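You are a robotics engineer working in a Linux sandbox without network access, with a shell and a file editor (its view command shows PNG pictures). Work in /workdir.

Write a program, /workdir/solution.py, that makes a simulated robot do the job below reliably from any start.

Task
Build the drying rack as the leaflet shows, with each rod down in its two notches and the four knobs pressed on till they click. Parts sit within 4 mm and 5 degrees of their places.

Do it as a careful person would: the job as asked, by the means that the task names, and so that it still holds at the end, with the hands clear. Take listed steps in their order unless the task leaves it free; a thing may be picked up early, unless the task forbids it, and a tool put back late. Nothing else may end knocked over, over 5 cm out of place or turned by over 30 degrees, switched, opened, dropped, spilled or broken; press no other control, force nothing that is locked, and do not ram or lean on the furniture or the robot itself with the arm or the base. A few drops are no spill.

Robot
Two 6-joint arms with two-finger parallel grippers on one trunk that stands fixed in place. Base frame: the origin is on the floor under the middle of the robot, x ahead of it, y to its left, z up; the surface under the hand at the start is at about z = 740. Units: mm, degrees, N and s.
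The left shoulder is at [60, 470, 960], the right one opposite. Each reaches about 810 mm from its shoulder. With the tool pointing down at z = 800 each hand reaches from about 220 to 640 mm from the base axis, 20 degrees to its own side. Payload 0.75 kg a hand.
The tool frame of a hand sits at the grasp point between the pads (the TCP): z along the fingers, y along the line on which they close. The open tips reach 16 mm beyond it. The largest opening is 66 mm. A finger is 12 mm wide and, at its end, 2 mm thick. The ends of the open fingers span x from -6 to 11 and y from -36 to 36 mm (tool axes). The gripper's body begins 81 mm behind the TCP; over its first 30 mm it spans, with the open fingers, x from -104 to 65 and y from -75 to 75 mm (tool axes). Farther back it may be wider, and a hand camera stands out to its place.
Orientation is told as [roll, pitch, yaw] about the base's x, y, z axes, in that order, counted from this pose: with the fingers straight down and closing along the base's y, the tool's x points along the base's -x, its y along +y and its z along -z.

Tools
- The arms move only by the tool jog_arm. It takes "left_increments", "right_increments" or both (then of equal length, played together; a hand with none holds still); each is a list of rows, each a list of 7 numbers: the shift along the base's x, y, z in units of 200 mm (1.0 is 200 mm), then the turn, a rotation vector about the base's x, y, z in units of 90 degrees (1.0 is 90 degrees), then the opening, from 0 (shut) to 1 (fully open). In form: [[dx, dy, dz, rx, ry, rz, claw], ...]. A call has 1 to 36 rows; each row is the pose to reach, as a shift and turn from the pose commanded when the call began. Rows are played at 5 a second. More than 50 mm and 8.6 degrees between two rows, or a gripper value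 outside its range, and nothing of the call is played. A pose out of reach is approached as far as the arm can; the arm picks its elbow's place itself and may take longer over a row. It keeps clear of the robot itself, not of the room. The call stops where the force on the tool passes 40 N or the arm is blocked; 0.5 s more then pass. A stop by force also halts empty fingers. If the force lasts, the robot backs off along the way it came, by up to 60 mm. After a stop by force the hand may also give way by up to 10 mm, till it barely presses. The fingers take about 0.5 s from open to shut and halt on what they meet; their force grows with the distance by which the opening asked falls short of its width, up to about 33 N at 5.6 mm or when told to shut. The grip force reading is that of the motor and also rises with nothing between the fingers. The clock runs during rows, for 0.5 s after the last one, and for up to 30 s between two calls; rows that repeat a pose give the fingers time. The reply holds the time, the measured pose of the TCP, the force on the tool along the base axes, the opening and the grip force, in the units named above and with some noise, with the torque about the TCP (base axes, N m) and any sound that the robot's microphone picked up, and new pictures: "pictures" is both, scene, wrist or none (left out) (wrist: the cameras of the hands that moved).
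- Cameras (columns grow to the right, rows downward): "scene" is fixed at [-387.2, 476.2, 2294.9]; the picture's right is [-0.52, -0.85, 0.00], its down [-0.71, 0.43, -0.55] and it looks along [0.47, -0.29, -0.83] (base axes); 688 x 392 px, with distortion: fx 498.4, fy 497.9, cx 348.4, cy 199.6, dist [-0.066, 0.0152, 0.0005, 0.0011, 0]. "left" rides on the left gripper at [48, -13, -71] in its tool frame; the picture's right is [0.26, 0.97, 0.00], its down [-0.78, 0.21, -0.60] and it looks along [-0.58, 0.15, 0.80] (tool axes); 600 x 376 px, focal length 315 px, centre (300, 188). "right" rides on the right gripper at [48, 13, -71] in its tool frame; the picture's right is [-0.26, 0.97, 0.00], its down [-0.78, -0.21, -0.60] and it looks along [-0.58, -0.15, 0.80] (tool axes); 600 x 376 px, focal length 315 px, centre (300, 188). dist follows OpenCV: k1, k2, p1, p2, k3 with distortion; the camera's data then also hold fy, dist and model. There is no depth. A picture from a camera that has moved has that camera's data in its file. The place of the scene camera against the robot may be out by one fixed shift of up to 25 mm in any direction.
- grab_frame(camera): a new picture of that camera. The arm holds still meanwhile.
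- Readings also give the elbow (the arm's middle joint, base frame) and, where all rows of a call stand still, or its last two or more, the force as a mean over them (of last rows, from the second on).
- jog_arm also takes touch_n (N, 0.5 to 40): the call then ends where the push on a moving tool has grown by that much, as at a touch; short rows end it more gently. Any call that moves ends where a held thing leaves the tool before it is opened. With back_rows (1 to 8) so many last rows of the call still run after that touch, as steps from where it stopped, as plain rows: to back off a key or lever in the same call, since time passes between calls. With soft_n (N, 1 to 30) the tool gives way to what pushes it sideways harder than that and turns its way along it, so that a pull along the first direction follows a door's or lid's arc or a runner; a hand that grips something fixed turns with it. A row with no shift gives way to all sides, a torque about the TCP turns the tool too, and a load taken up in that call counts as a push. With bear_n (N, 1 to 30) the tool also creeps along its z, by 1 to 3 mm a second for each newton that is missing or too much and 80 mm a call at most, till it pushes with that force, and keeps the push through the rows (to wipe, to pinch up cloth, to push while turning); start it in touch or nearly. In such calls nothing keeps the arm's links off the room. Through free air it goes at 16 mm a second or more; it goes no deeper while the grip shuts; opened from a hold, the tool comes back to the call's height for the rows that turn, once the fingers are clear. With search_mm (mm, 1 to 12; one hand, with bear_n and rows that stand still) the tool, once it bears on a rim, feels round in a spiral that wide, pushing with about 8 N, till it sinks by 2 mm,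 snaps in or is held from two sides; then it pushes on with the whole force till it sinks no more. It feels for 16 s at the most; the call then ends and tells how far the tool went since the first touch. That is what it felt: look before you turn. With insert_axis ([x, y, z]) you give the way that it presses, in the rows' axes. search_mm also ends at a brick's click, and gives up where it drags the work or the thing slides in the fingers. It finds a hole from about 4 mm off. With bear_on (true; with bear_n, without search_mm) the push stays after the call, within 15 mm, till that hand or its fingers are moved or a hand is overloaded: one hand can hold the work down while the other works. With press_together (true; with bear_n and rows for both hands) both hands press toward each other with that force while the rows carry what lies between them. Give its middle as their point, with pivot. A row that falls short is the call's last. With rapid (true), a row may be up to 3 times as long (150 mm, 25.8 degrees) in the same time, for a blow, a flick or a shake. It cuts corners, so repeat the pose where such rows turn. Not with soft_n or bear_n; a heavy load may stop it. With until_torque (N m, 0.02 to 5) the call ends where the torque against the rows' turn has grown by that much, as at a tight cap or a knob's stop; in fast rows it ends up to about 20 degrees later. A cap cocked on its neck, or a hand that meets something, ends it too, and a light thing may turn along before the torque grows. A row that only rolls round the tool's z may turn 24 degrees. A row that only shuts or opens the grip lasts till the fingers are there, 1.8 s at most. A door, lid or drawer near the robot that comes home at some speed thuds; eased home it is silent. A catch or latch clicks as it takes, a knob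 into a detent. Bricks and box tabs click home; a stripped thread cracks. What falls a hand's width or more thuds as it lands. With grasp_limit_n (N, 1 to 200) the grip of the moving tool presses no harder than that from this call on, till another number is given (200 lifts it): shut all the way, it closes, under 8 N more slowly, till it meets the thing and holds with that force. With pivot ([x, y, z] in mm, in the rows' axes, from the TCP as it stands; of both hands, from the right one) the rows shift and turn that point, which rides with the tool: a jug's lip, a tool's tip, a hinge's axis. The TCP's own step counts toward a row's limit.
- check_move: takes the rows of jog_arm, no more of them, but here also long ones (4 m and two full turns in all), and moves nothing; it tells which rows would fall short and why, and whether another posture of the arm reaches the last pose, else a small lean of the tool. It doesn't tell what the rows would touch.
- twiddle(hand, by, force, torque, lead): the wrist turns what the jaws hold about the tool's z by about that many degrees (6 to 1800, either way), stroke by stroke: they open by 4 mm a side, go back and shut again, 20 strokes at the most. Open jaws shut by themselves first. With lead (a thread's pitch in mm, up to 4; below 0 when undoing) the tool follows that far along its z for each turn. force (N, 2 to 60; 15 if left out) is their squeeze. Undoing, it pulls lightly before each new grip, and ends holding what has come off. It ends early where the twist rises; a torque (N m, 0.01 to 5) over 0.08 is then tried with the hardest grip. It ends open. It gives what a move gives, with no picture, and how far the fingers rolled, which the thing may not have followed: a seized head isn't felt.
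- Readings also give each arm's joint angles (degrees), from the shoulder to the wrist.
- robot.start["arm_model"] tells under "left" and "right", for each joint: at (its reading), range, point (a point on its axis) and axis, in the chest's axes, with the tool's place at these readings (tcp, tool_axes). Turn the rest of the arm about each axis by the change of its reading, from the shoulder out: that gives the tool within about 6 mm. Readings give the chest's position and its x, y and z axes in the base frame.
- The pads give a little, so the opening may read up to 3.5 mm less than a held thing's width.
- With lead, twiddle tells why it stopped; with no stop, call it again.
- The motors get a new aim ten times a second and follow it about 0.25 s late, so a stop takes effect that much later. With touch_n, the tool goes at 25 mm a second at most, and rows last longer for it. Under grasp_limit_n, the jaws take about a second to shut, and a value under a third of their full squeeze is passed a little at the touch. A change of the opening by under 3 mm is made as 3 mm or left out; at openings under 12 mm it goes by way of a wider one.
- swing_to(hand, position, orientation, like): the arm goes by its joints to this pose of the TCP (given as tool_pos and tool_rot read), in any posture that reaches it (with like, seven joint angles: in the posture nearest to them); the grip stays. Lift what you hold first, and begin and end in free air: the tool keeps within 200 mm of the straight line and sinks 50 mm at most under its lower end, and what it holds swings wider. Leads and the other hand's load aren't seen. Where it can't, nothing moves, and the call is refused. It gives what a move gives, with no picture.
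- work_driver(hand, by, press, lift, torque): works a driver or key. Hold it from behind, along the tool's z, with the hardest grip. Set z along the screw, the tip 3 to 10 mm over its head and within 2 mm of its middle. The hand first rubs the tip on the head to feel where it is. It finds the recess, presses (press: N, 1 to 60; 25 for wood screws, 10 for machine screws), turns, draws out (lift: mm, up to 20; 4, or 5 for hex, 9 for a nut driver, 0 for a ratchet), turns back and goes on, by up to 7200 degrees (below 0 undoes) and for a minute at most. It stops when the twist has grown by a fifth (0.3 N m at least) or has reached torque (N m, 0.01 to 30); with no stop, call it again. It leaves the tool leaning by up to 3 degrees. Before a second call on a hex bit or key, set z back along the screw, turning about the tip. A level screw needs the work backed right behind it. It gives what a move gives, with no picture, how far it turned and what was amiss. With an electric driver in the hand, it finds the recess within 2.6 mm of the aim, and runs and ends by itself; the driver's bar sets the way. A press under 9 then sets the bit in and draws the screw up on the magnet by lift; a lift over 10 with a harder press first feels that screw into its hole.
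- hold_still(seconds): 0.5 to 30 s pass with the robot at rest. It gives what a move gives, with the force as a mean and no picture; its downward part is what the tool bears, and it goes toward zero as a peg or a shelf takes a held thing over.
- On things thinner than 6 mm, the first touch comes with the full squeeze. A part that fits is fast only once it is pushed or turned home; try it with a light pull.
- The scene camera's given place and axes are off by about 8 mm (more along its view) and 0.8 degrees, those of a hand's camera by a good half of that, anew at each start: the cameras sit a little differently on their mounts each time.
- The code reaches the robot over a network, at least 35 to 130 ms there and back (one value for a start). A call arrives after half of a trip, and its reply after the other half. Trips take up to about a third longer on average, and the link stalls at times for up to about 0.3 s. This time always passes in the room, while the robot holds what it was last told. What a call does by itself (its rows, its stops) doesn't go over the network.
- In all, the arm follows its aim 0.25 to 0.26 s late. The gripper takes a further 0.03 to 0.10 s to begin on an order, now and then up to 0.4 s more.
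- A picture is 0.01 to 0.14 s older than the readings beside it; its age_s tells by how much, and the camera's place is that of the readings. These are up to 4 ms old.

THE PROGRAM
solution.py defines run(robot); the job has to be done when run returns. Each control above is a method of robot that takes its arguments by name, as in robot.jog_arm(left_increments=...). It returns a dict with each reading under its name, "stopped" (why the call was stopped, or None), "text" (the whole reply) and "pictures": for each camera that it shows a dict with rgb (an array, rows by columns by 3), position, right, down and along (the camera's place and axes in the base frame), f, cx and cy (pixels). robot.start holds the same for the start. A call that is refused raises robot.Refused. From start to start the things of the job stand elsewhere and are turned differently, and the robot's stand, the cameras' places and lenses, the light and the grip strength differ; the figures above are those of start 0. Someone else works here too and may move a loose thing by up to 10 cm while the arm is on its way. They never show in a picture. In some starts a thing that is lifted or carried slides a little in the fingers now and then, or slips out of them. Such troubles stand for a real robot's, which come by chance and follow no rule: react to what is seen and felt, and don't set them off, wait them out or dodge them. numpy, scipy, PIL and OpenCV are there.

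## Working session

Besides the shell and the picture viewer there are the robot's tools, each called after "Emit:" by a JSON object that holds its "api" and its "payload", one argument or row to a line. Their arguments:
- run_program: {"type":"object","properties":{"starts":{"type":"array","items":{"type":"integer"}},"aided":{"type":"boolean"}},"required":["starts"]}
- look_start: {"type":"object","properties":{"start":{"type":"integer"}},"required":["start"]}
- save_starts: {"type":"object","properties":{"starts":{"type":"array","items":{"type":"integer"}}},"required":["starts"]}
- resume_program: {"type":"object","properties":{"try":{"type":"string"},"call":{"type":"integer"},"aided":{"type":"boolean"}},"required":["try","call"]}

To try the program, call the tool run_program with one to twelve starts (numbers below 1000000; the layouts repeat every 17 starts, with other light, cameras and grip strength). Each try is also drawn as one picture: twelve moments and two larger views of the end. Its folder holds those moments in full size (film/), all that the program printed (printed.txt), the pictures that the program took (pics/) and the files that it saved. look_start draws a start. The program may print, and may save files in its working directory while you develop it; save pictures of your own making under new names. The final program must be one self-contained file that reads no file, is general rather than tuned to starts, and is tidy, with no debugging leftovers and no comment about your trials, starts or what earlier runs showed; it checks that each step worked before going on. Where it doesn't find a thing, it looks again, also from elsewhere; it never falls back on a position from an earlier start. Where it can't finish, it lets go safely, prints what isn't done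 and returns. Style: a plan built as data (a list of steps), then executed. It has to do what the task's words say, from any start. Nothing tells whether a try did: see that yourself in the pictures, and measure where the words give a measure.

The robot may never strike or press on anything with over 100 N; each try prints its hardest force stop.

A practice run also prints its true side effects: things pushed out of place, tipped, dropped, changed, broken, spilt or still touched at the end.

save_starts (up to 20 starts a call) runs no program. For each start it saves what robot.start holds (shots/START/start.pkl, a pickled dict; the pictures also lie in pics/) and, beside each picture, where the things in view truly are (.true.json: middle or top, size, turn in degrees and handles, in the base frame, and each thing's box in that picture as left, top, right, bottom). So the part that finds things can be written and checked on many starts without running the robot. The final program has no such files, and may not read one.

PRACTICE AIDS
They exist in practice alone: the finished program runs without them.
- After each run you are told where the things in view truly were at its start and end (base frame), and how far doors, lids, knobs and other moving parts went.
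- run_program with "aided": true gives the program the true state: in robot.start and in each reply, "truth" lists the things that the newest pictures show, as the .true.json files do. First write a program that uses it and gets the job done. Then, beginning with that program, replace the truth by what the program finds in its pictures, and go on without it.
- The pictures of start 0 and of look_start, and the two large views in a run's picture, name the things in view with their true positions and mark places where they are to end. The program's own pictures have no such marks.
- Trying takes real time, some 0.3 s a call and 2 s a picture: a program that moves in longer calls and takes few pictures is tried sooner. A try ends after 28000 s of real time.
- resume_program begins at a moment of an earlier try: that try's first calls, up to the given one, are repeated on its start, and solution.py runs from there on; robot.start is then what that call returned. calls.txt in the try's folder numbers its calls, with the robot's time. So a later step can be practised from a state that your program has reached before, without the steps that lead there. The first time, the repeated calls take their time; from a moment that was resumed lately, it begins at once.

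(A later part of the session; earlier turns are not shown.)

View /workdir/pics/ov.png

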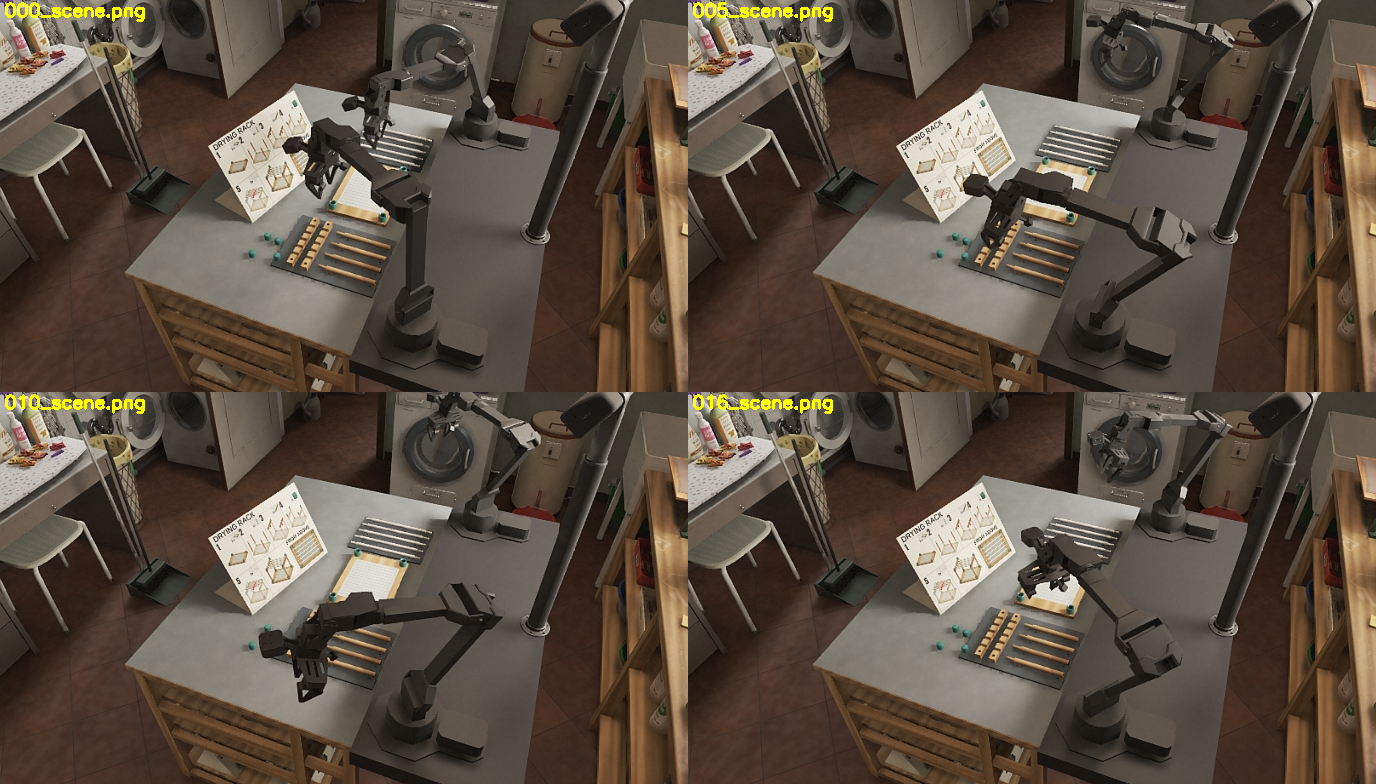

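```bash
cd /workdir && ls && wc -l src/*.py && cat src/s4.py
```

```text
dev
pics
runs
shots
solution.py
solution_021.py
solution_025.py
src
src_v1
src_v2
src_v3
src_v4
src_v5
src_v6
src_v7
start0
   417 src/s1.py
   250 src/s2.py
   122 src/s3.py
   351 src/s4.py
   353 src/s5.py
   178 src/s6.py
   168 src/s7.py
   321 src/s8.py
   282 src/s9.py
  2442 total
from s3 import *


# ---------------------------------------------------------------- what is where

CALIBRATION = np.array([1.3, 0.7, 0.7, 2.3, 2.3, 3.5,  0.02, 0.02, 0.04, 0.15, 0.15, 0.15])
FLEX = np.array([0.0, 0.0, 0.04, 0.4, 0.2, 0.2])
WOBBLE = spread(0.5, 0.15)
OUTLINE_ERROR = spread(0.12, 0.08)
PARTS = {POST: 4, RAIL: 2, KNOB: 4, ROD: 5}
RANGE = {POST: 600.0, RAIL: 600.0, KNOB: 380.0, ROD: 500.0}
PAD = np.array([3.4, 0.0, 10.0])
Match = namedtuple("Match", "support shape frame")


class Arm:
    """An arm's readings, and its errors: joint offsets, joint flex and the tool's wobble."""

    def __init__(self, hand, slot):
        self.hand, self.slot = hand, slot
        self.joints, self.gap = np.zeros(6), FULL_GAP
        self.errors = np.r_[np.zeros(6), FLEX, np.zeros(6)]
        self.load = np.zeros(6)

    def posture(self):
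        return self.joints + self.errors[:6] + self.errors[6:12] * self.load

    def reading_for(self, posture, push=0.0):
        return posture - self.errors[:6] - self.errors[6:12] * load(self.hand, posture, push)


class Body:
    """A thing with a frame in its parent: the room (None), an arm's tool or the base."""

    def __init__(self, shape, slot):
        self.shape, self.slot = shape, slot
        self.parent = self.frame = self.last_seen = None
        self.astray = self.studied = False


class World:
    """A Kalman filter over both arms' errors and the frames of all cameras and things."""

    def __init__(self):
        self.arms = {hand: Arm(hand, slice(18 * i, 18 * i + 18)) for i, hand in enumerate(HANDS)}
        shapes = [None] * 5 + [BASE, LEAFLET] + [shape for shape, n in PARTS.items() for _ in range(n)]
        self.bodies = [Body(shape, slice(36 + 6 * i, 42 + 6 * i)) for i, shape in enumerate(shapes)]
        self.cameras = dict(zip(HANDS + ("scene",), self.bodies))
        self.fingers = dict(zip(HANDS, self.bodies[3:]))
        self.backdrops = {hand: [] for hand in HANDS}
        self.base, self.leaflet, *self.parts = self.bodies[5:]
        self.doubt = np.zeros((self.bodies[-1].slot.stop,) * 2)
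        for hand, arm in self.arms.items():
            self.doubt[arm.slot, arm.slot] = np.diag(np.r_[CALIBRATION ** 2, WOBBLE.diagonal()])
            self.put(self.fingers[hand], pose(), spread(0, 0), arm)

    def locate(self, thing):
        """A thing's frame in the room, and how the filter's errors move it."""
        rates = np.zeros((6, len(self.doubt)))
        if thing is None:
            return pose(), rates
        if isinstance(thing, Arm):
            joints = jacobian(thing.hand, thing.posture())
            rates[:, thing.slot] = np.hstack([joints, joints * thing.load, np.eye(6)])
            return nudge(tool_at(thing.hand, thing.posture()), thing.errors[12:]), rates
        parent, rates = self.locate(thing.parent)
        frame = parent @ thing.frame
        rates = lever(origin(frame) - origin(parent)) @ rates
        rates[:, thing.slot] += in_axes(parent)
        return frame, rates

    def frame(self, thing):
        if thing is None:
            return pose()
        if isinstance(thing, Arm):
            return nudge(tool_at(thing.hand, thing.posture()), thing.errors[12:])
        return self.frame(thing.parent) @ thing.frame

    def relative(self, thing, reference):
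        """A thing's frame in the room, and how the errors move it against the reference."""
        (frame, rates), (other, other_rates) = self.locate(thing), self.locate(reference)
        return frame, rates - lever(origin(frame) - origin(other)) @ other_rates

    def uncertainty(self, thing, reference):
        rates = self.relative(thing, reference)[1]
        return rates @ self.doubt @ rates.T

    def put(self, body, frame, doubt, parent=None):
        """Starts a body afresh at this frame in its parent."""
        body.frame, body.parent = frame, parent
        self.doubt[body.slot] = self.doubt[:, body.slot] = 0
        self.doubt[body.slot, body.slot] = doubt

    def attach(self, body, parent):
        frame, rates = self.relative(body, parent)
        holder = self.frame(parent)
        change = np.eye(len(self.doubt))
        change[body.slot] = in_axes(holder).T @ rates
        self.doubt = change @ self.doubt @ change.T
        body.frame, body.parent = inverse(holder) @ frame, parent

    def loosen(self, body, doubt):
        self.doubt[body.slot, body.slot] += doubt

    def sway(self, degrees, sides=(-1, 1)):
        """Allows that the rack's sides have leant about this far in the play of their sockets."""
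        for side, way in itertools.product(sides, (X * degrees / 2, Y * degrees)):
            rates = np.zeros(len(self.doubt))
            for part in self.parts:
                if part.parent is self.base and part.shape is not ROD and side * part.frame[1, 3] > 0:
                    rates[part.slot] = np.r_[np.radians(way) * (part.frame[2, 3] - BASE.TOP),
                                             np.cross(Z, way) * part.shape.round]
            self.doubt += np.outer(rates, rates)

    def shake(self, arm, kept, strength=1.0):
        """Forgets a share of the tool's wobble, which changes as the arm moves or presses."""
        wobble = slice(arm.slot.start + 12, arm.slot.stop)
        arm.errors[12:] *= kept
        self.doubt[wobble] *= kept
        self.doubt[:, wobble] *= kept
        self.doubt[wobble, wobble] += (1 - kept ** 2) * strength ** 2 * WOBBLE

    def read(self, arm, joints, gap, push):
        moved = norm(joints - arm.joints)
        if moved > 0.25:
            self.shake(arm, np.exp(-moved / 14 - 0.03))
        arm.joints, arm.gap, arm.load = joints, gap, load(arm.hand, joints, push)

    def update(self, rates, information, pull, error):
        """Takes in a measurement of rates @ errors that has this much systematic error."""
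        blur = np.linalg.inv(np.eye(6) + information @ error)
        information, pull = blur @ information, blur @ pull
        shared = self.doubt @ rates.T
        gain = shared @ np.linalg.inv(np.eye(6) + information @ rates @ shared)
        self.doubt = self.doubt - gain @ information @ shared.T
        self.doubt = (self.doubt + self.doubt.T) / 2
        correction = gain @ pull
        for arm in self.arms.values():
            arm.errors += correction[arm.slot]
        for body in self.bodies:
            if body.frame is not None:
                body.frame = nudge(body.frame, correction[body.slot])

    def assume(self, body, expected, doubt):
        """Takes it that the body is about at this frame in its parent."""
        rates = np.zeros((6, len(self.doubt)))
        rates[:, body.slot] = np.eye(6)
        information = np.linalg.inv(doubt)
        self.update(rates, information, information @ step_to(body.frame, expected), spread(0, 0))

    def held(self, hand):
        return next((part for part in self.parts if part.parent is self.arms[hand]), None)

    def known(self):
        return [body for body in [self.base, self.leaflet] + self.parts if body.frame is not None]

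    def loose(self, shape):
        return [part for part in self.known() if part.shape is shape and part.parent is None]

    def forget(self, part):
        part.last_seen = origin(self.frame(part))
        part.frame = part.parent = None
        part.studied = False

    def solids(self, bodies, hands=()):
        things = [("platform", PLATFORM, pose())]
        things += [(body, body.shape.solids, self.frame(body)) for body in bodies]
        for hand in hands:
            arm = self.arms[hand]
            centres, radii = arm_balls(hand, arm.posture(), gripper_balls(arm.gap))
            things.append((arm, balls(centres[0], radii), pose()))
        return things

    def play(self, body):
        """How far a body may have gone unnoticed, in its parent's axes."""
        if body is self.base:
            return spread((5, 5, 0.01), (0.01, 0.01, 2))
        if isinstance(body.parent, Arm):
            arm = lever(origin(body.frame) - PAD)
            return arm @ spread((4, 0.4, 4), (1.5, 10, 1.5)) @ arm.T
        if body.shape is POST and body.parent is self.base:
            arm = lever(Z * POST.length / 2)
            return arm @ spread((0.3, 0.3, 0.01), (2, 2, 3)) @ arm.T
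        return spread((4, 4, 2), (2, 2, 3)) if body.shape is not KNOB else spread(3, 8)

    # -------- seeing

    def develop(self, name, shot):
        """Makes a picture of a shot, with what is known to block its view."""
        picture, camera = Picture(shot), self.cameras[name]
        if camera.frame is None and name in HANDS:
            mount = inverse(tool_at(name, self.arms[name].joints)) @ picture.frame
            self.put(camera, mount, spread(5, 0.6), self.arms[name])
        elif camera.frame is None:
            self.put(camera, picture.frame, spread(18, 0.8))
        picture.frame = self.frame(camera)
        others = [hand for hand in HANDS if hand != name]
        aloft = [body for body in self.known() if body is self.leaflet or isinstance(body.parent, Arm)]
        picture.hiding = self.solids(aloft, others)
        picture.scene = Scene(self.solids(self.known(), others))
        return picture

    def see(self, name, picture):
        """Updates everything from a picture; tells how well each body in view matched."""
        camera = self.cameras[name]
        if name in HANDS:
            self.see_fingers(name, picture)
        matches = {}
        for body in self.known():
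            if body in self.parts and norm(origin(self.frame(body) - picture.frame)) > RANGE[body.shape]:
                continue
            support = self.see_body(body, camera, picture)
            if support is not None:
                matches[body] = support
        picture.frame = self.frame(camera)
        return matches

    def see_fingers(self, hand, picture):
        """Places the camera against the fingers, in a blend of pictures, and masks the fingers."""
        camera, body, arm = self.cameras[hand], self.fingers[hand], self.arms[hand]
        shape = Fingers(arm.gap)
        if hand in self.backdrops and arm.gap > FULL_GAP - 1.5:
            self.backdrops[hand].append(picture.tones[DARK])
            blend = copy.copy(picture)
            blend.tones = {DARK: np.mean(self.backdrops[hand], axis=0)}
            frame, rates = self.relative(body, camera)
            doubt = rates @ self.doubt @ rates.T + spread(0.2, 0.1)
            if len(self.backdrops[hand]) >= 4:
                fit = fit_outline(shape, frame, doubt, [blend], start=grope(shape, frame, doubt, [blend]))
                if fit.support > 0.9:
                    self.update(rates, fit.information, fit.pull, spread(0.4, 0.5))
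                    del self.backdrops[hand]
        picture.frame = self.frame(camera)
        margin = 5 + 5 * np.sqrt(self.doubt[camera.slot, camera.slot][:3, :3].trace())
        picture.cover([place(self.frame(arm), hull) for hull in shape.hulls()], margin)

    def see_body(self, body, camera, picture):
        picture.frame = self.frame(camera)
        frame, rates = self.relative(body, camera)
        doubt = rates @ self.doubt @ rates.T + OUTLINE_ERROR
        vague = np.sqrt(doubt[:3, :3].trace()) > 7
        if vague and len(picture.sight(body.shape, frame, body).tone) < 40:
            return None
        start = grope(body.shape, frame, doubt, [picture], body) if vague else None
        fit = fit_outline(body.shape, frame, doubt, [picture], body, start)
        if fit.count < 18:
            return None
        step = step_to(frame, fit.frame)
        surprising = step @ np.linalg.solve(doubt, step) > 20
        if (fit.support < 0.65 or surprising) and fit.count > 25 and body is not self.leaflet:
            axes = in_axes(self.frame(body.parent))
            watched = isinstance(body.parent, Arm) and body.parent is not camera.parent
            for play in (self.play(body), 6 * self.play(body))[:1 + watched]:
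                wide = doubt + axes @ play @ axes.T
                start = grope(body.shape, frame, wide, [picture], body, samples=240)
                wider = fit_outline(body.shape, frame, wide, [picture], body, start)
                if wider.count > 25 and wider.support > max(0.72, fit.support + (-0.03 if surprising else 0.12)):
                    self.loosen(body, play)
                    fit = wider
                    break
        if fit.support > 0.55:
            self.update(rates, fit.information, fit.pull, OUTLINE_ERROR * (1 + 60 * (body is self.leaflet)))
        return fit.support

    # -------- finding

    def find_base(self, picture):
        view, shown = plan_view([picture], WOOD, TABLE + BASE.TOP, *WORK_AREA, 5.0)
        score, yaws = match_footprint(BASE, np.eye(3), np.arange(-60, 61, 4), view, shown, 5.0)
        best = np.unravel_index(score.argmax(), score.shape)
        frame = pose([*(WORK_AREA[0] + 5.0 * np.array(best)), TABLE], turn(Z * yaws[best]))
        doubt = spread((10, 10, 5), (0.5, 0.5, 3))
        fit = fit_outline(BASE, grope(BASE, frame, doubt, [picture], self.base), doubt, [picture], self.base)
        if fit.support < 0.6 or fit.count < 50:
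            return False
        self.put(self.base, frame, spread((25, 25, 0.05), (0.02, 0.02, 3)))
        self.see_body(self.base, self.cameras["scene"], picture)
        return True

    def find_leaflet(self, picture, least):
        """Tries every stand with the leaflet's face toward the robot; takes a match that is this good."""
        stands = np.array(list(itertools.product(range(500, 880, 14), range(-380, 381, 14), range(-32, 33, 4))))
        frames = pose(stands * [1, 1, 0] + TABLE * Z, turns(stands * Z) @ turn(Y * LEAFLET.LEAN))
        sight = picture.sight(LEAFLET, frames[len(frames) // 2], self.leaflet, everywhere=True)
        doubt, fits = spread((8, 8, 4), (0.5, 1, 2.5)), []
        for frame in frames[np.argsort(-picture.contrast(sight, frames, 14))[:40:5]]:
            frame = grope(LEAFLET, frame, doubt, [picture], self.leaflet)
            fits.append(fit_outline(LEAFLET, frame, doubt, [picture], self.leaflet))
        best = max(fits, key=lambda fit: fit.support * min(fit.count, 40))
        if best.support * min(best.count / 35, 1) < least:
            return False
        self.put(self.leaflet, best.frame, spread((10, 10, 4), (1, 1, 3)))
        return True

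    def find_parts(self, shapes, pictures, low, high, level=TABLE):
        """The matches of unknown parts that lie about at this level, the best first."""
        found, barred = [], []
        if self.leaflet.frame is not None:
            barred = [(LEAFLET, LEAFLET.surroundings, self.leaflet.frame)]
        low, high = np.maximum(low[:2], WORK_AREA[0]), np.minimum(high[:2], WORK_AREA[1])
        for tone in {shape.tone for shape in shapes}:
            alike = [shape for shape in shapes if shape.tone == tone]
            known = self.solids([body for body in self.known() if not isinstance(body.parent, Arm)])
            for score, centre, yaw in self.candidates(alike, pictures, low, high, level, known):
                taken = known + barred + [(shape, shape.solids, frame) for _, shape, frame in found]
                if Scene(taken).distance(centre[None], 20)[0] > (6 if tone == TEAL else 3):
                    trials = [self.try_part(shape, pose(centre, turn(Z * yaw) @ shape.rests[0]), pictures)
                              for shape in alike]
                    best = max(trials, key=lambda trial: trial.support)
                    if best.support > 0.5 and Scene(taken).distance(origin(best.frame)[None], 20)[0] > 2:
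                        found.append(best)
        return sorted(found, key=lambda match: -match.support)

    def candidates(self, shapes, pictures, low, high, level, known, cell=2.0):
        peaks = []
        for height in (level + 12, level + 20, level + 30):
            view, shown = plan_view(pictures, shapes[0].tone, height, low, high, cell, known)
            for shape in shapes:
                yaws = [0] if shape is KNOB else np.arange(0, 180, 3)
                score, yaw = match_footprint(shape, shape.rests[0], yaws, view, shown, cell)
                tops = (score >= cv2.dilate(score, np.ones((9, 9)))) & (score > 0.3)
                peaks += [(score[i, j], np.r_[low + cell * np.array([i, j]), height], yaw[i, j])
                          for i, j in zip(*np.nonzero(tops))]
        kept = []
        for peak in sorted(peaks, key=lambda peak: -peak[0]):
            offsets = [(peak[1] - centre) @ turn(Z * yaw) for _, centre, yaw in kept]
            if all(abs(x) > shapes[0].length / 2 + 3 or abs(y) > 14 for x, y, _ in offsets):
                kept.append(peak)
        return kept[:9]

    def try_part(self, shape, frame, pictures, body=None):
        """The best match, with its frame, of a part that lies about like this, either way round or up."""
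        pictures = sorted(pictures, key=lambda picture: -len(picture.sight(shape, frame, body).tone))[:3]
        frame = grope(shape, frame, spread(4, 14) if shape is KNOB else spread(5, (5, 5, 3)), pictures, body, 300)
        fits = []
        for rest in shape.rests:
            for spin in (0,) if shape is ROD or abs(rest[2, 2]) > 0.99 else (
                    np.arange(0, 360, 45) if shape is KNOB else (0, 180) if shape is POST else (0,)):
                guess = pose(origin(frame), turn(Z * spin) @ rest)
                if shape is not KNOB:
                    guess[:3, :3] = frame[:3, :3] @ shape.rests[0].T @ guess[:3, :3]
                    axis, wide = guess[:3, :3] @ shape.axis, spread(1.5, 1)
                    wide[:3, :3] += 15 ** 2 * np.outer(axis, axis)
                    guess = grope(shape, guess, wide, pictures, body, 160)
                fits.append(fit_outline(shape, guess, spread(2.5, 14 if shape is KNOB else 2), pictures, body))
        rated = []
        for fit in sorted(fits, key=lambda fit: -fit.support)[:4]:
            singly = [fit_outline(shape, fit.frame, spread(1.6, 0.5), [picture], body) for picture in pictures]
            support = sum(one.support * one.count for one in singly) / (sum(one.count for one in singly) + 8)
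            rated.append(Match(support, shape, fit.frame))
        return max(rated, key=lambda match: match.support)
```

```bash
cd /workdir && cat src/s2.py && cat dev/m4.py
```

```text
from s1 import *


# ---------------------------------------------------------------- pictures

Sight = namedtuple("Sight", "point normal tone")
Fit = namedtuple("Fit", "frame information pull support count")


class Picture:
    """One picture with its camera's optics, split into the tones that outlines show in."""

    def __init__(self, shot):
        self.frame = pose(shot["position"], orthonormal(np.column_stack(
            [shot["right"], shot["down"], shot["along"]])))
        self.focal = np.array([shot["f"], shot.get("fy") or shot["f"]])
        self.centre = np.array([shot["cx"] - 0.5, shot["cy"] - 1.0])
        self.rgb = np.asarray(shot["rgb"])
        if shot.get("dist") is not None:
            optics = np.eye(3)
            optics[0, 0], optics[1, 1], optics[:2, 2] = *self.focal, self.centre
            self.rgb = cv2.undistort(self.rgb, optics, np.asarray(shot["dist"], float))
        self.size = np.array(self.rgb.shape[1::-1])
        colour = self.rgb.astype(np.float32)
        sample = colour[::4, ::4].reshape(-1, 3)
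        grey = sample[(np.ptp(sample, axis=1) < 0.22 * sample.max(1)) & (sample.max(1) > 60)]
        if len(grey) > 300:
            colour /= np.median(grey / grey.mean(1, keepdims=True), axis=0)
        red, green, blue = cv2.split(colour)
        light = (red + green + blue) / 3
        self.tones = [red - blue, green - red, blue - 0.5 * red, light, -light, light, np.maximum(light, 130)]
        red, green, blue = cv2.split(cv2.GaussianBlur(colour, (0, 0), 1.0))
        light = (red + green + blue) / 3 + 25
        wood = np.minimum((red - blue) / light - 0.2, 2 * (green / (red + 5) - 0.56))
        self.classes = {WOOD: np.clip(wood / 0.08, -1, 1),
                        TEAL: np.clip(((green - red) / light - 0.15) / 0.06, -1, 1),
                        LIGHT: 3 * np.log(light / 130) - np.clip(wood / 0.08, 0, 1)}
        self.free = np.ones(self.rgb.shape[:2], np.uint8)
        self.hiding = [("platform", PLATFORM, pose())]
        self.scene = Scene(self.hiding)

    def pixels(self, points):
        local = place(inverse(self.frame), points)
        depth = local[..., 2:]
        return np.where(depth > 1, local[..., :2] / np.maximum(depth, 1) * self.focal + self.centre, -1e3)

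    def read(self, image, pixels):
        grid = pixels.astype(np.float32)
        return cv2.remap(image, grid[..., 0], grid[..., 1], cv2.INTER_LINEAR,
                         borderMode=cv2.BORDER_REPLICATE)

    def shows(self, pixels):
        at = np.clip(pixels, 0, self.size - 1).astype(int)
        inside = ((pixels > 4) & (pixels < self.size - 5)).all(-1)
        return inside & (self.free[at[..., 1], at[..., 0]] > 0)

    def cover(self, hulls, margin):
        """Marks what these convex things, which lie in front of the camera, hide."""
        for hull in hulls:
            local = place(inverse(self.frame), hull)
            local = local[local[:, 2] > 0.5]
            corners = np.clip(local[:, :2] / local[:, 2:] * self.focal + self.centre, -2e4, 2e4)
            shape = cv2.convexHull(corners.astype(np.int32))
            cv2.fillConvexPoly(self.free, shape, 0)
            cv2.polylines(self.free, [shape], True, 0, int(2 * margin + 1))

    def sight(self, shape, frame, body=None, everywhere=False):
        """The points of a shape's outline that should show here, in the shape's own frame."""
        eye = origin(self.frame)
        local_eye = place(inverse(frame), eye)
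        edges = shape.outline(local_eye, np.clip(norm(local_eye) / 60, 2, 8))
        normal = unit(np.cross(edges.point - local_eye, edges.along))
        normal *= np.sign((normal * edges.outward).sum(1))[:, None]
        keep = everywhere | self.shows(self.pixels(place(frame, edges.point)))
        point, normal, tone = edges.point[keep], normal[keep], edges.tone[keep]
        if not keep.any():
            return Sight(point, normal, tone)
        rays = place(frame, point + 0.9 * normal) - eye
        own, own_tone = Scene([(shape, shape.solids, frame)]).hit(eye, unit(rays))
        other, other_tone = self.scene.hit(eye, unit(rays), without=body)
        behind = np.where(own < other, own_tone, other_tone)
        keep = (np.minimum(own, other) > np.linalg.norm(rays, axis=1) - 3) & (behind != tone)
        if shape is ROD:
            tone = np.where(behind == WOOD, WHITE, SHADED)
        return Sight(point[keep], normal[keep], tone[keep])

    def gradients(self, sight, frame):
        """The outline's pixels, its normals there, and its pixels' shift per step of the frame."""
        point, normal = place(frame, sight.point), sight.normal @ frame[:3, :3].T
        depth = np.maximum((point - origin(self.frame)) @ self.frame[:3, 2], 10)
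        flat = normal @ self.frame[:3, :2]
        scale = self.focal[0] / depth / np.maximum(np.linalg.norm(flat, axis=1), 0.2)
        rates = np.hstack([normal, np.radians(np.cross(point - origin(frame), normal))])
        return self.pixels(point), unit(flat), rates * scale[:, None], scale

    def contrast(self, sight, frames, width):
        """For each frame, how much the tones drop across the outline, this far to each side."""
        score = np.zeros(len(frames))
        rotations, shifts = frames[:, :3, :3].transpose(0, 2, 1), origin(frames)[:, None]
        for tone in np.unique(sight.tone):
            rows = np.flatnonzero(sight.tone == tone)
            rows = rows[::len(rows) // 120 + 1]
            inner, outer = (self.pixels((sight.point[rows] + side * sight.normal[rows]) @ rotations + shifts)
                            for side in (-width, width))
            image = cv2.blur(self.tones[tone], (3, 3))
            drop = np.tanh((self.read(image, inner) - self.read(image, outer)) / 25)
            score += np.where(self.shows(inner) & self.shows(outer), drop, 0.3).sum(1)
        return score

    def find_edges(self, pixels, normals, tones, reach):
        """For each pixel, how far along its normal its tone drops off, and by how much."""
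        steps = np.arange(-np.ceil(reach.max()) - 2, np.ceil(reach.max()) + 2.1, 0.5)
        across = normals[:, ::-1] * [-1, 1]
        drop = np.zeros((len(pixels), len(steps) - 4))

        def drops(tone, rows):
            grid = pixels[rows, None] + steps[:, None] * normals[rows, None]
            profile = sum(self.read(self.tones[tone], grid + k * across[rows, None]) for k in (-1, 0, 1))
            return (profile[:, :-4] + profile[:, 1:-3] - profile[:, 3:-1] - profile[:, 4:]) / 6

        for tone in np.unique(tones):
            rows = tones == tone
            drop[rows] = drops(tone, rows)
            if tone == TEAL:
                # The glossy plastic turns grey where it is seen at a slant.
                shading = np.minimum(np.abs(drops(LIGHT, rows)), 30)
                drop[rows] += 0.4 * shading * np.clip(drop[rows] / 3 + 0.7, 0, 1)
            elif tone == SHADED:
                # A white rod in the gripper's shadow may be darker than what lies behind it.
                drop[rows] = np.maximum(drop[rows], -0.7 * drop[rows])
            elif tone == WOOD:
                drop[rows] += np.clip(0.3 * drops(GLARE, rows), 0, 15)
        steps = steps[3:-3]
        before, here, after = drop[:, :-2], drop[:, 1:-1], drop[:, 2:]
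        peaks = (here >= before) & (here > after) & (np.abs(steps) <= reach[:, None])
        merit = peaks * np.sqrt(np.maximum(here, 0)) * np.exp(-0.5 * (steps / reach[:, None]) ** 2)
        best = np.arange(len(pixels)), merit.argmax(1)
        a, b, c = before[best], here[best], after[best]
        found = merit[best] > 0
        return steps[best[1]] + found * 0.25 * (a - c) / np.minimum(a - 2 * b + c, -1e-6), b * found


def grope(shape, frame, doubt, pictures, body=None, samples=400):
    """Moves a roughly known frame to where the shape's outline shows most contrast."""
    random = np.random.RandomState(0)
    certainty = np.linalg.inv(doubt)
    mean, scatter = np.zeros(6), doubt
    width = min(0.7 * shape.radius, np.sqrt(doubt[:3, :3].trace()) / 2 + 3, 18)
    for width in np.geomspace(width, max(1.5, width / 4), 6):
        steps = mean + random.randn(samples, 6) @ np.linalg.cholesky(scatter).T
        frames = pose(origin(frame) + steps[:, :3], turns(steps[:, 3:]) @ frame[:3, :3])
        score = -0.5 * ((steps @ certainty) * steps).sum(1)
        for picture in pictures:
            sight = picture.sight(shape, nudge(frame, mean), body, everywhere=True)
            score += picture.contrast(sight, frames, width)
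        best = steps[np.argsort(-score)[:samples // 16]]
        mean, scatter = best.mean(0), 1.5 * np.cov(best.T) + 0.01 * scatter
    return nudge(frame, mean)


def fit_outline(shape, frame, doubt, pictures, body=None, start=None):
    """Fits a shape's outline to the pictures' edges; the result is a step from frame."""
    certainty = np.diag(np.r_[np.zeros(6), np.full(GLARE, 0.8)])
    certainty[:6, :6] = np.linalg.inv(doubt)
    state = np.r_[np.zeros(6) if start is None else step_to(frame, start), np.zeros(GLARE)]
    sighted = None
    for narrowing in (1, 0.6, 0.3, 0.12, 0):
        current = nudge(frame, state)
        if sighted is None or norm(state[:6] - sighted) > 2:
            sighted = state[:6].copy()
            sights = [(picture, picture.sight(shape, current, body)) for picture in pictures]
            sights = [(picture, sight) for picture, sight in sights if len(sight.tone)]
            count = sum(len(sight.tone) for _, sight in sights)
            if count < 12:
                return Fit(current, None, None, 0.0, count)
        rows = []
        for picture, sight in sights:
            pixels, normals, rates, scale = picture.gradients(sight, current)
            reach = np.minimum(3 * np.sqrt(((rates @ doubt) * rates).sum(1)), 4 + 6 * scale)
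            noise = np.hypot(0.3, 0.15 * scale)
            reach = np.maximum(narrowing * reach, 1 + 3 * noise)
            found, strength = picture.find_edges(pixels, normals, sight.tone, reach)
            biases = np.eye(GLARE)[sight.tone] * noise[:, None]
            rows.append((np.hstack([rates, biases]), found, strength > 6, reach, noise))
        rates, found, clear, reach, noise = map(np.concatenate, zip(*rows))
        found = found + rates[:, :6] @ state[:6]
        for _ in range(3):
            miss = found - rates @ state
            weights = clear / (1 + (miss / (0.4 * reach)) ** 2) ** 2 / noise ** 2 / 3
            information, pull = rates.T @ (rates * weights[:, None]), rates.T @ (weights * found)
            state = np.linalg.solve(information + certainty, pull)
    matched = clear & (np.abs(found - rates @ state) < 2.7 * noise)
    support = matched.mean()
    if shape.axis is not None and shape.length > 50:
        ends = np.abs(unit(rates[:, :3]) @ current[:3, :3] @ shape.axis) > 0.4
        support = min(support, (matched[ends].sum() + 3) / (ends.sum() + 3) + 0.15)
    biases = information[:6, 6:] @ np.linalg.inv(information[6:, 6:] + certainty[6:, 6:])
    return Fit(nudge(frame, state), information[:6, :6] - biases @ information[6:, :6],
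               pull[:6] - biases @ pull[6:], float(support), count)


def plan_view(pictures, tone, height, low, high, cell, without=()):
    """What the pictures show of a tone's class on a level plane, and where they show it."""
    grid = np.stack(np.meshgrid(np.arange(low[0], high[0], cell), np.arange(low[1], high[1], cell),
                                [height], indexing="ij"), -1)[:, :, 0]
    total, weight = np.zeros((2,) + grid.shape[:2], np.float32)
    for picture in pictures:
        pixels = picture.pixels(grid)
        shown = picture.shows(pixels)
        rays = grid[shown] - origin(picture.frame)
        lengths = np.linalg.norm(rays, axis=1)
        hiding = Scene([*picture.hiding, *without])
        depth, behind = hiding.hit(origin(picture.frame), unit(rays))
        share = np.zeros(shown.shape, np.float32)
        share[shown] = (depth > lengths - 3) * (behind != tone) * (300 / lengths) ** 2
        total += share * picture.read(picture.classes[tone], pixels)
        weight += share
    return total / (weight + 1e-6), (weight > 0).astype(np.float32)


def footprint(shape, rotation, cell):
    """Masks, seen from above, of a shape's own tone and of the other tones in and round it."""
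    band = max(7.0, 2 * cell)
    at = np.arange(-1 - (shape.length + shape.radius) // (2 * cell) - band // cell, 1) * cell
    at = np.r_[at, -at[-2::-1]]
    grid = np.stack(np.meshgrid(at, at, [0.0], indexing="ij"), -1).reshape(-1, 3)
    tones = Scene([(shape, shape.solids, pose(rotation=rotation))]).hit(Z * 1e4, unit(grid - Z * 1e4))[1]
    own = (tones == shape.tone).reshape(len(at), -1).astype(np.float32)
    size = int(2 * round(band / cell) + 1)
    whole = cv2.dilate((tones >= 0).reshape(own.shape).astype(np.float32),
                       cv2.getStructuringElement(cv2.MORPH_ELLIPSE, (size, size)))
    return own, whole - own


def match_footprint(shape, rotation, yaws, view, shown, cell):
    """For each cell, how well the shape stands out there at its best yaw, and that yaw."""
    masks = footprint(shape, rotation, cell)
    middle = (len(masks[0]) - 1) / 2
    scores = []
    for yaw in yaws:
        spin = cv2.getRotationMatrix2D((middle, middle), float(yaw), 1.0)
        means, shares = [], []
        for mask in masks:
            mask = cv2.warpAffine(mask, spin, mask.shape)
            mask /= mask.sum()
            shares.append(cv2.filter2D(shown, -1, mask, borderType=cv2.BORDER_CONSTANT))
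            means.append(cv2.filter2D(view, -1, mask, borderType=cv2.BORDER_CONSTANT)
                         / np.maximum(shares[-1], 0.05))
        scores.append((means[0] - means[1]) / 2 * np.sqrt(np.maximum(np.minimum(*shares), 0)))
    return np.max(scores, axis=0), np.asarray(yaws)[np.argmax(scores, axis=0)]
# planning feasibility over the 17 layouts, from the truth
from ring import *
import json,time
b0=state('016_start0',560)
def setup(n):
    b=state('016_start0',560); w=b.world
    st=pickle.load(open(f'/workdir/shots/{n}/start.pkl','rb'))
    for p in w.parts+[w.base,w.leaflet]: p.frame=p.parent=None
    w.cameras['scene'].frame=None
    for a in w.arms.values(): a.joints=S.REST.copy()
    pic=w.develop('scene',st['pictures']['scene']); okb=w.find_base(pic); pic=w.develop('scene',st['pictures']['scene']); okl=w.find_leaflet(pic,0.45)
    T=json.load(open(f'/workdir/shots/{n}/pics/000_scene.true.json'))['things']
    for t in T:
        c=np.array(t['centre']); nm=t['name'].split()[-1]
        if nm=='board': continue
        if nm=='base': w.base.frame=S.pose((*c[:2],740),S.turn(S.Z*(t['yaw']+90))); continue
        sh=SH[nm]; p=next(p for p in w.parts if p.shape is sh and p.frame is None)
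        R={'post':S.turn(S.Y*90),'rod':S.turn(S.Y*90),'rail':S.turn(S.Z*90),'knob':S.turn(S.Z*t['yaw'])@S.turn(S.X*t['tilt'])}[nm]
        w.put(p,S.pose(c,R),S.spread(1,1))
    b.fitted={}; return b,okb,okl
if __name__=='__main__':
  for n in map(int,sys.argv[1:]):
    b,okb,okl=setup(n); w=b.world; P=b.planner; out=[]
    for st in S.PLAN:
        if not st.shape: continue
        parts=w.loose(st.shape)
        if not parts: out.append('none'); continue
        seat=b.seat(st)[0]; goals=S.alike(st.shape,seat); pr,direct=P.prospects(st.hand,parts[0],goals)
        opts=[]
        for p in parts:
            for h in S.HANDS:
                c=P.pickups(h,p,1.5).cost+pr[h]+S.norm(S.origin(p.frame)-S.SHOULDER[h])/1000; opts.append((c.min(),c.argmin(),h,p))
        c,g,h,p=min(opts,key=lambda o:o[0]); m=''
        if np.isfinite(c) and not(h==st.hand and direct[g]==pr[h][g]):
            mt=P.meeting(h,p,S.GRIPS[st.shape].tool[g],pr[S.OTHER[h]]); m='h' if mt else 'H!'
        out.append(f'{st.shape.name[:2]}{c:.0f}{m}')
        w.put(p,S.inverse(w.base.frame)@seat,S.spread(1,1),w.base); b.fitted[st.shape,st.spot]=p
    print(n,okb,okl and S.origin(w.leaflet.frame)[:2].round(),*out,flush=True)
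```

```bash
cd /workdir && cat src/s7.py && cat dev/ring.py && ls shots runs/025_start500/pics | head -60
```

```text
from s6 import *


# ---------------------------------------------------------------- looking round

RACK_TOP = TABLE + 180
CLEAR_MATCH = 0.78


class Scout:
    """Decides where the hands look, to find things or to measure them."""

    def __init__(self, world, planner, driver):
        self.world, self.planner, self.driver = world, planner, driver

    def rest(self, hand):
        if np.abs(self.world.arms[hand].posture() - REST).max() > 8:
            return self.driver.travel(hand, REST) or self.driver.travel(hand, REST, 6.0)
        return True

    def rest_both(self, first="left"):
        if not all([self.rest(hand) for hand in (first, OTHER[first])]) and not all(map(self.rest, HANDS)):
            raise Mishap("an arm has no free way back")

    def reach(self, hand, posture, margin=16.0):
        """Goes to a posture, after moving the other arm aside if that is in the way."""
        if not self.driver.travel(hand, posture, margin):
            if self.world.held(OTHER[hand]) is None:
                self.rest(OTHER[hand])
            if not self.driver.travel(hand, posture, margin / 2):
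                raise Mishap(f"the {hand} arm has no free way")

    def check_base(self):
        """Makes sure, by the scene camera, that the base and the leaflet stand where they did."""
        picture, matches = self.driver.look("scene")
        if self.world.leaflet.frame is None or matches.get(self.world.leaflet, 1) < 0.6:
            self.world.find_leaflet(picture, 0.8)
        if matches.get(self.world.base, 1) < 0.5:
            self.world.find_base(picture)
            raise Mishap("the base is not where it was")

    def look(self, hand):
        picture, matches = self.driver.look(hand)
        if matches.get(self.world.base, 1) < 0.4:
            self.check_base()
        return picture, matches

    def views(self, hand, targets, distances, slopes, count, margin=25.0, keep_clear=()):
        """Looks at these points from up to so many sides, and yields each look."""
        earlier = []
        self.driver.set_gap(hand, FULL_GAP)
        for _ in range(count + 2):
            posture = self.planner.viewpoint(hand, np.array(targets), distances, slopes, earlier,
                                             margin, keep_clear)
            if posture is None or count == 0:
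                return
            earlier.append((tool_at(hand, posture) @ self.world.cameras[hand].frame, posture))
            if self.driver.travel(hand, posture, min(margin, 40.0) - 8):
                count -= 1
                yield self.look(hand)

    def nearer_hand(self, point):
        return min(HANDS, key=lambda hand: norm(point - SHOULDER[hand]))

    def get_bearings(self):
        """Finds the base and the leaflet, and measures both arms' errors against the base."""
        world, driver = self.world, self.driver
        for waist in (0, 35, -35):
            for hand in HANDS:
                driver.swing(hand, REST + [SIDE[hand] * waist, 0, 0, 0, 0, 0])
                driver.look(hand)
            picture = driver.look("scene")[0]
            if world.base.frame is None and world.find_base(picture):
                picture = driver.look("scene")[0]
            if world.base.frame is not None and world.find_leaflet(picture, 0.8 if waist >= 0 else 0.45):
                break
        if world.base.frame is None:
            raise Mishap("the rack's base is not to be seen")
        for hand in HANDS:
            matched = 0
            for distances, margin, count in (((330, 400), 70.0, 2), ((230, 300, 380), 45.0, 6)):
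                corners = [place(world.base.frame, at + Z * BASE.TOP) for at in BASE.SOCKETS.values()]
                targets = corners + list((corners + origin(world.base.frame) + Z * BASE.TOP) / 2)
                for _, matches in self.views(hand, targets, distances, (35, 50, 65, 80), count, margin):
                    matched += matches.get(world.base, 0) > 0.7
            self.rest(hand)
            if matched < 3 or hand in world.backdrops:
                raise Mishap(f"the {hand} camera does not make out the base")
        self.check_base()

    def lost(self):
        return [shape for shape in PARTS
                if any(part.shape is shape and part.frame is None for part in self.world.parts)]

    def adopt(self, found, astray):
        """Gives lost parts the places that were found; one that is astray must stand a closer look."""
        world = self.world
        for _, shape, frame in found:
            part = next((part for part in world.parts if part.shape is shape and part.frame is None), None)
            if part and all(norm(origin(frame - other.frame)) > shape.radius for other in world.loose(shape)):
                world.put(part, frame, spread(2, 6 if shape is KNOB else 1.5))
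                part.astray = astray
                if astray:
                    self.study(part)
                part.last_seen = None

    def survey(self, slopes=(65, 85), first="left", astray=False):
        """Looks over the whole table for the lost parts; weak matches are taken up last."""
        weak = []
        for hand in (first, OTHER[first]):
            if self.world.held(hand) or not self.lost():
                continue
            self.rest(OTHER[hand])
            pictures = []
            for x, y in ((310, 100), (490, 100), (660, 100), (680, 290), (500, 290), (310, 290),
                         (310, 480), (490, 480), (660, 480)):
                targets = [(x + dx, SIDE[hand] * y + dy, TABLE + 20) for dx in (-95, 0, 95) for dy in (-95, 0, 95)]
                pictures += [picture for picture, _ in self.views(hand, targets, (290, 350), slopes, 1, 40.0)]
            low, high = WORK_AREA.copy()
            (low if hand == "left" else high)[1] = -150 * SIDE[hand]
            found = self.world.find_parts(self.lost(), pictures, low, high)
            self.adopt([match for match in found if match.support > CLEAR_MATCH], astray)
            weak += [match for match in found if match.support <= CLEAR_MATCH]
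            self.rest(hand)
        self.adopt(sorted(weak, key=lambda match: -match.support), True)

    def look_round(self, shape, spot, level, radius=130.0):
        """Looks for a lost part round a spot, on the table or on top of the rack."""
        centre = np.r_[spot[:2], level + 20]
        hand = self.nearer_hand(centre)
        hand = OTHER[hand] if self.world.held(hand) else hand
        targets = [centre] + [centre + 0.8 * radius * heading(a) for a in range(0, 360, 45)]
        pictures = [picture for picture, _ in self.views(hand, targets, (260, 330), (40, 55, 70, 85), 4, 35.0)]
        self.adopt(self.world.find_parts([shape], pictures, centre - 2 * radius, centre + 2 * radius, level), True)
        self.rest(hand)

    def look_for_lost(self):
        """Looks for each newly lost part round its last place, and then everywhere."""
        for part in self.world.parts:
            if part.frame is None and part.last_seen is not None:
                spot = part.last_seen
                over_rack = spot[2] > RACK_TOP and norm((spot - origin(self.world.base.frame))[:2]) < 250
                for level in (RACK_TOP, TABLE) if over_rack and part.shape is ROD else (TABLE,):
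                    if part.shape in self.lost():
                        self.look_round(part.shape, spot, level)
                self.survey(first=self.nearer_hand(spot), astray=True)
                part.last_seen = None

    def study(self, part):
        """Looks at a loose part from close by, to tell how it lies; forgets it if it is not there."""
        world, shape, centre = self.world, part.shape, origin(part.frame)
        hand = self.nearer_hand(centre)
        hand = OTHER[hand] if world.held(hand) else hand
        self.rest(OTHER[hand])
        if shape is KNOB:
            targets, distances = [centre + 14 * heading(a) + 5 * Z for a in (0, 120, 240)], (135, 170, 220)
        else:
            targets, distances = points_along(shape, part.frame), (200, 250, 310)
        world.put(part, part.frame, spread(2, 8 if shape is KNOB else 2))
        pictures = [picture for picture, _ in self.views(hand, targets, distances, (35, 50, 65), 2)]
        part.studied = True
        if pictures:
            support, _, frame = world.try_part(shape, part.frame, pictures, part)
            world.put(part, frame, spread(1, 3 if shape is KNOB else 1))
            if support < 0.55:
                world.forget(part)
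        elif part.astray:
            world.forget(part)
import sys,pickle,types,io; sys.path.insert(0,'/workdir/src'); sys.path.insert(0,'/workdir/dev')
import importlib,glob
S=importlib.import_module(sorted(glob.glob('/workdir/src/s[0-9].py'))[-1][-5:-3]); sys.modules['sol']=S
import dbg,numpy as np,cv2
SH={s.name:s for s in (S.BASE,S.LEAFLET,S.POST,S.RAIL,S.KNOB,S.ROD)}
class U(pickle.Unpickler):
    def persistent_load(s,p): return None if p=='robot' else SH[p]
def ring(run,n): return {k:(name,w,shot) for k,name,w,shot in pickle.load(open(f'/workdir/runs/{run}/ring{n}.pkl','rb'))}
def world(b): return U(io.BytesIO(b)).load()
def state(run,n): return U(open(f'/workdir/runs/{run}/state{n}.pkl','rb')).load()
runs/025_start500/pics:
000_left.json
000_left.png
000_right.json
000_right.png
000_scene.json
000_scene.png
002_left.json
002_left.png
004_right.json
004_right.png
005_scene.json
005_scene.png
007_left.json
007_left.png
009_right.json
009_right.png
010_scene.json
010_scene.png
012_left.json
012_left.png
014_right.json
014_right.png
016_scene.json
016_scene.png
018_left.json
018_left.png
020_right.json
020_right.png
021_scene.json
021_scene.png
023_left.json
023_left.png
025_right.json
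025_right.png
026_scene.json
026_scene.png
028_left.json
028_left.png
030_right.json
030_right.png
032_scene.json
032_scene.png
034_left.json
034_left.png
036_right.json
036_right.png
037_scene.json
037_scene.png
039_left.json
039_left.png
041_right.json
041_right.png
042_scene.json
042_scene.png
044_left.json
044_left.png
046_right.json
046_right.png
048_scene.json
```

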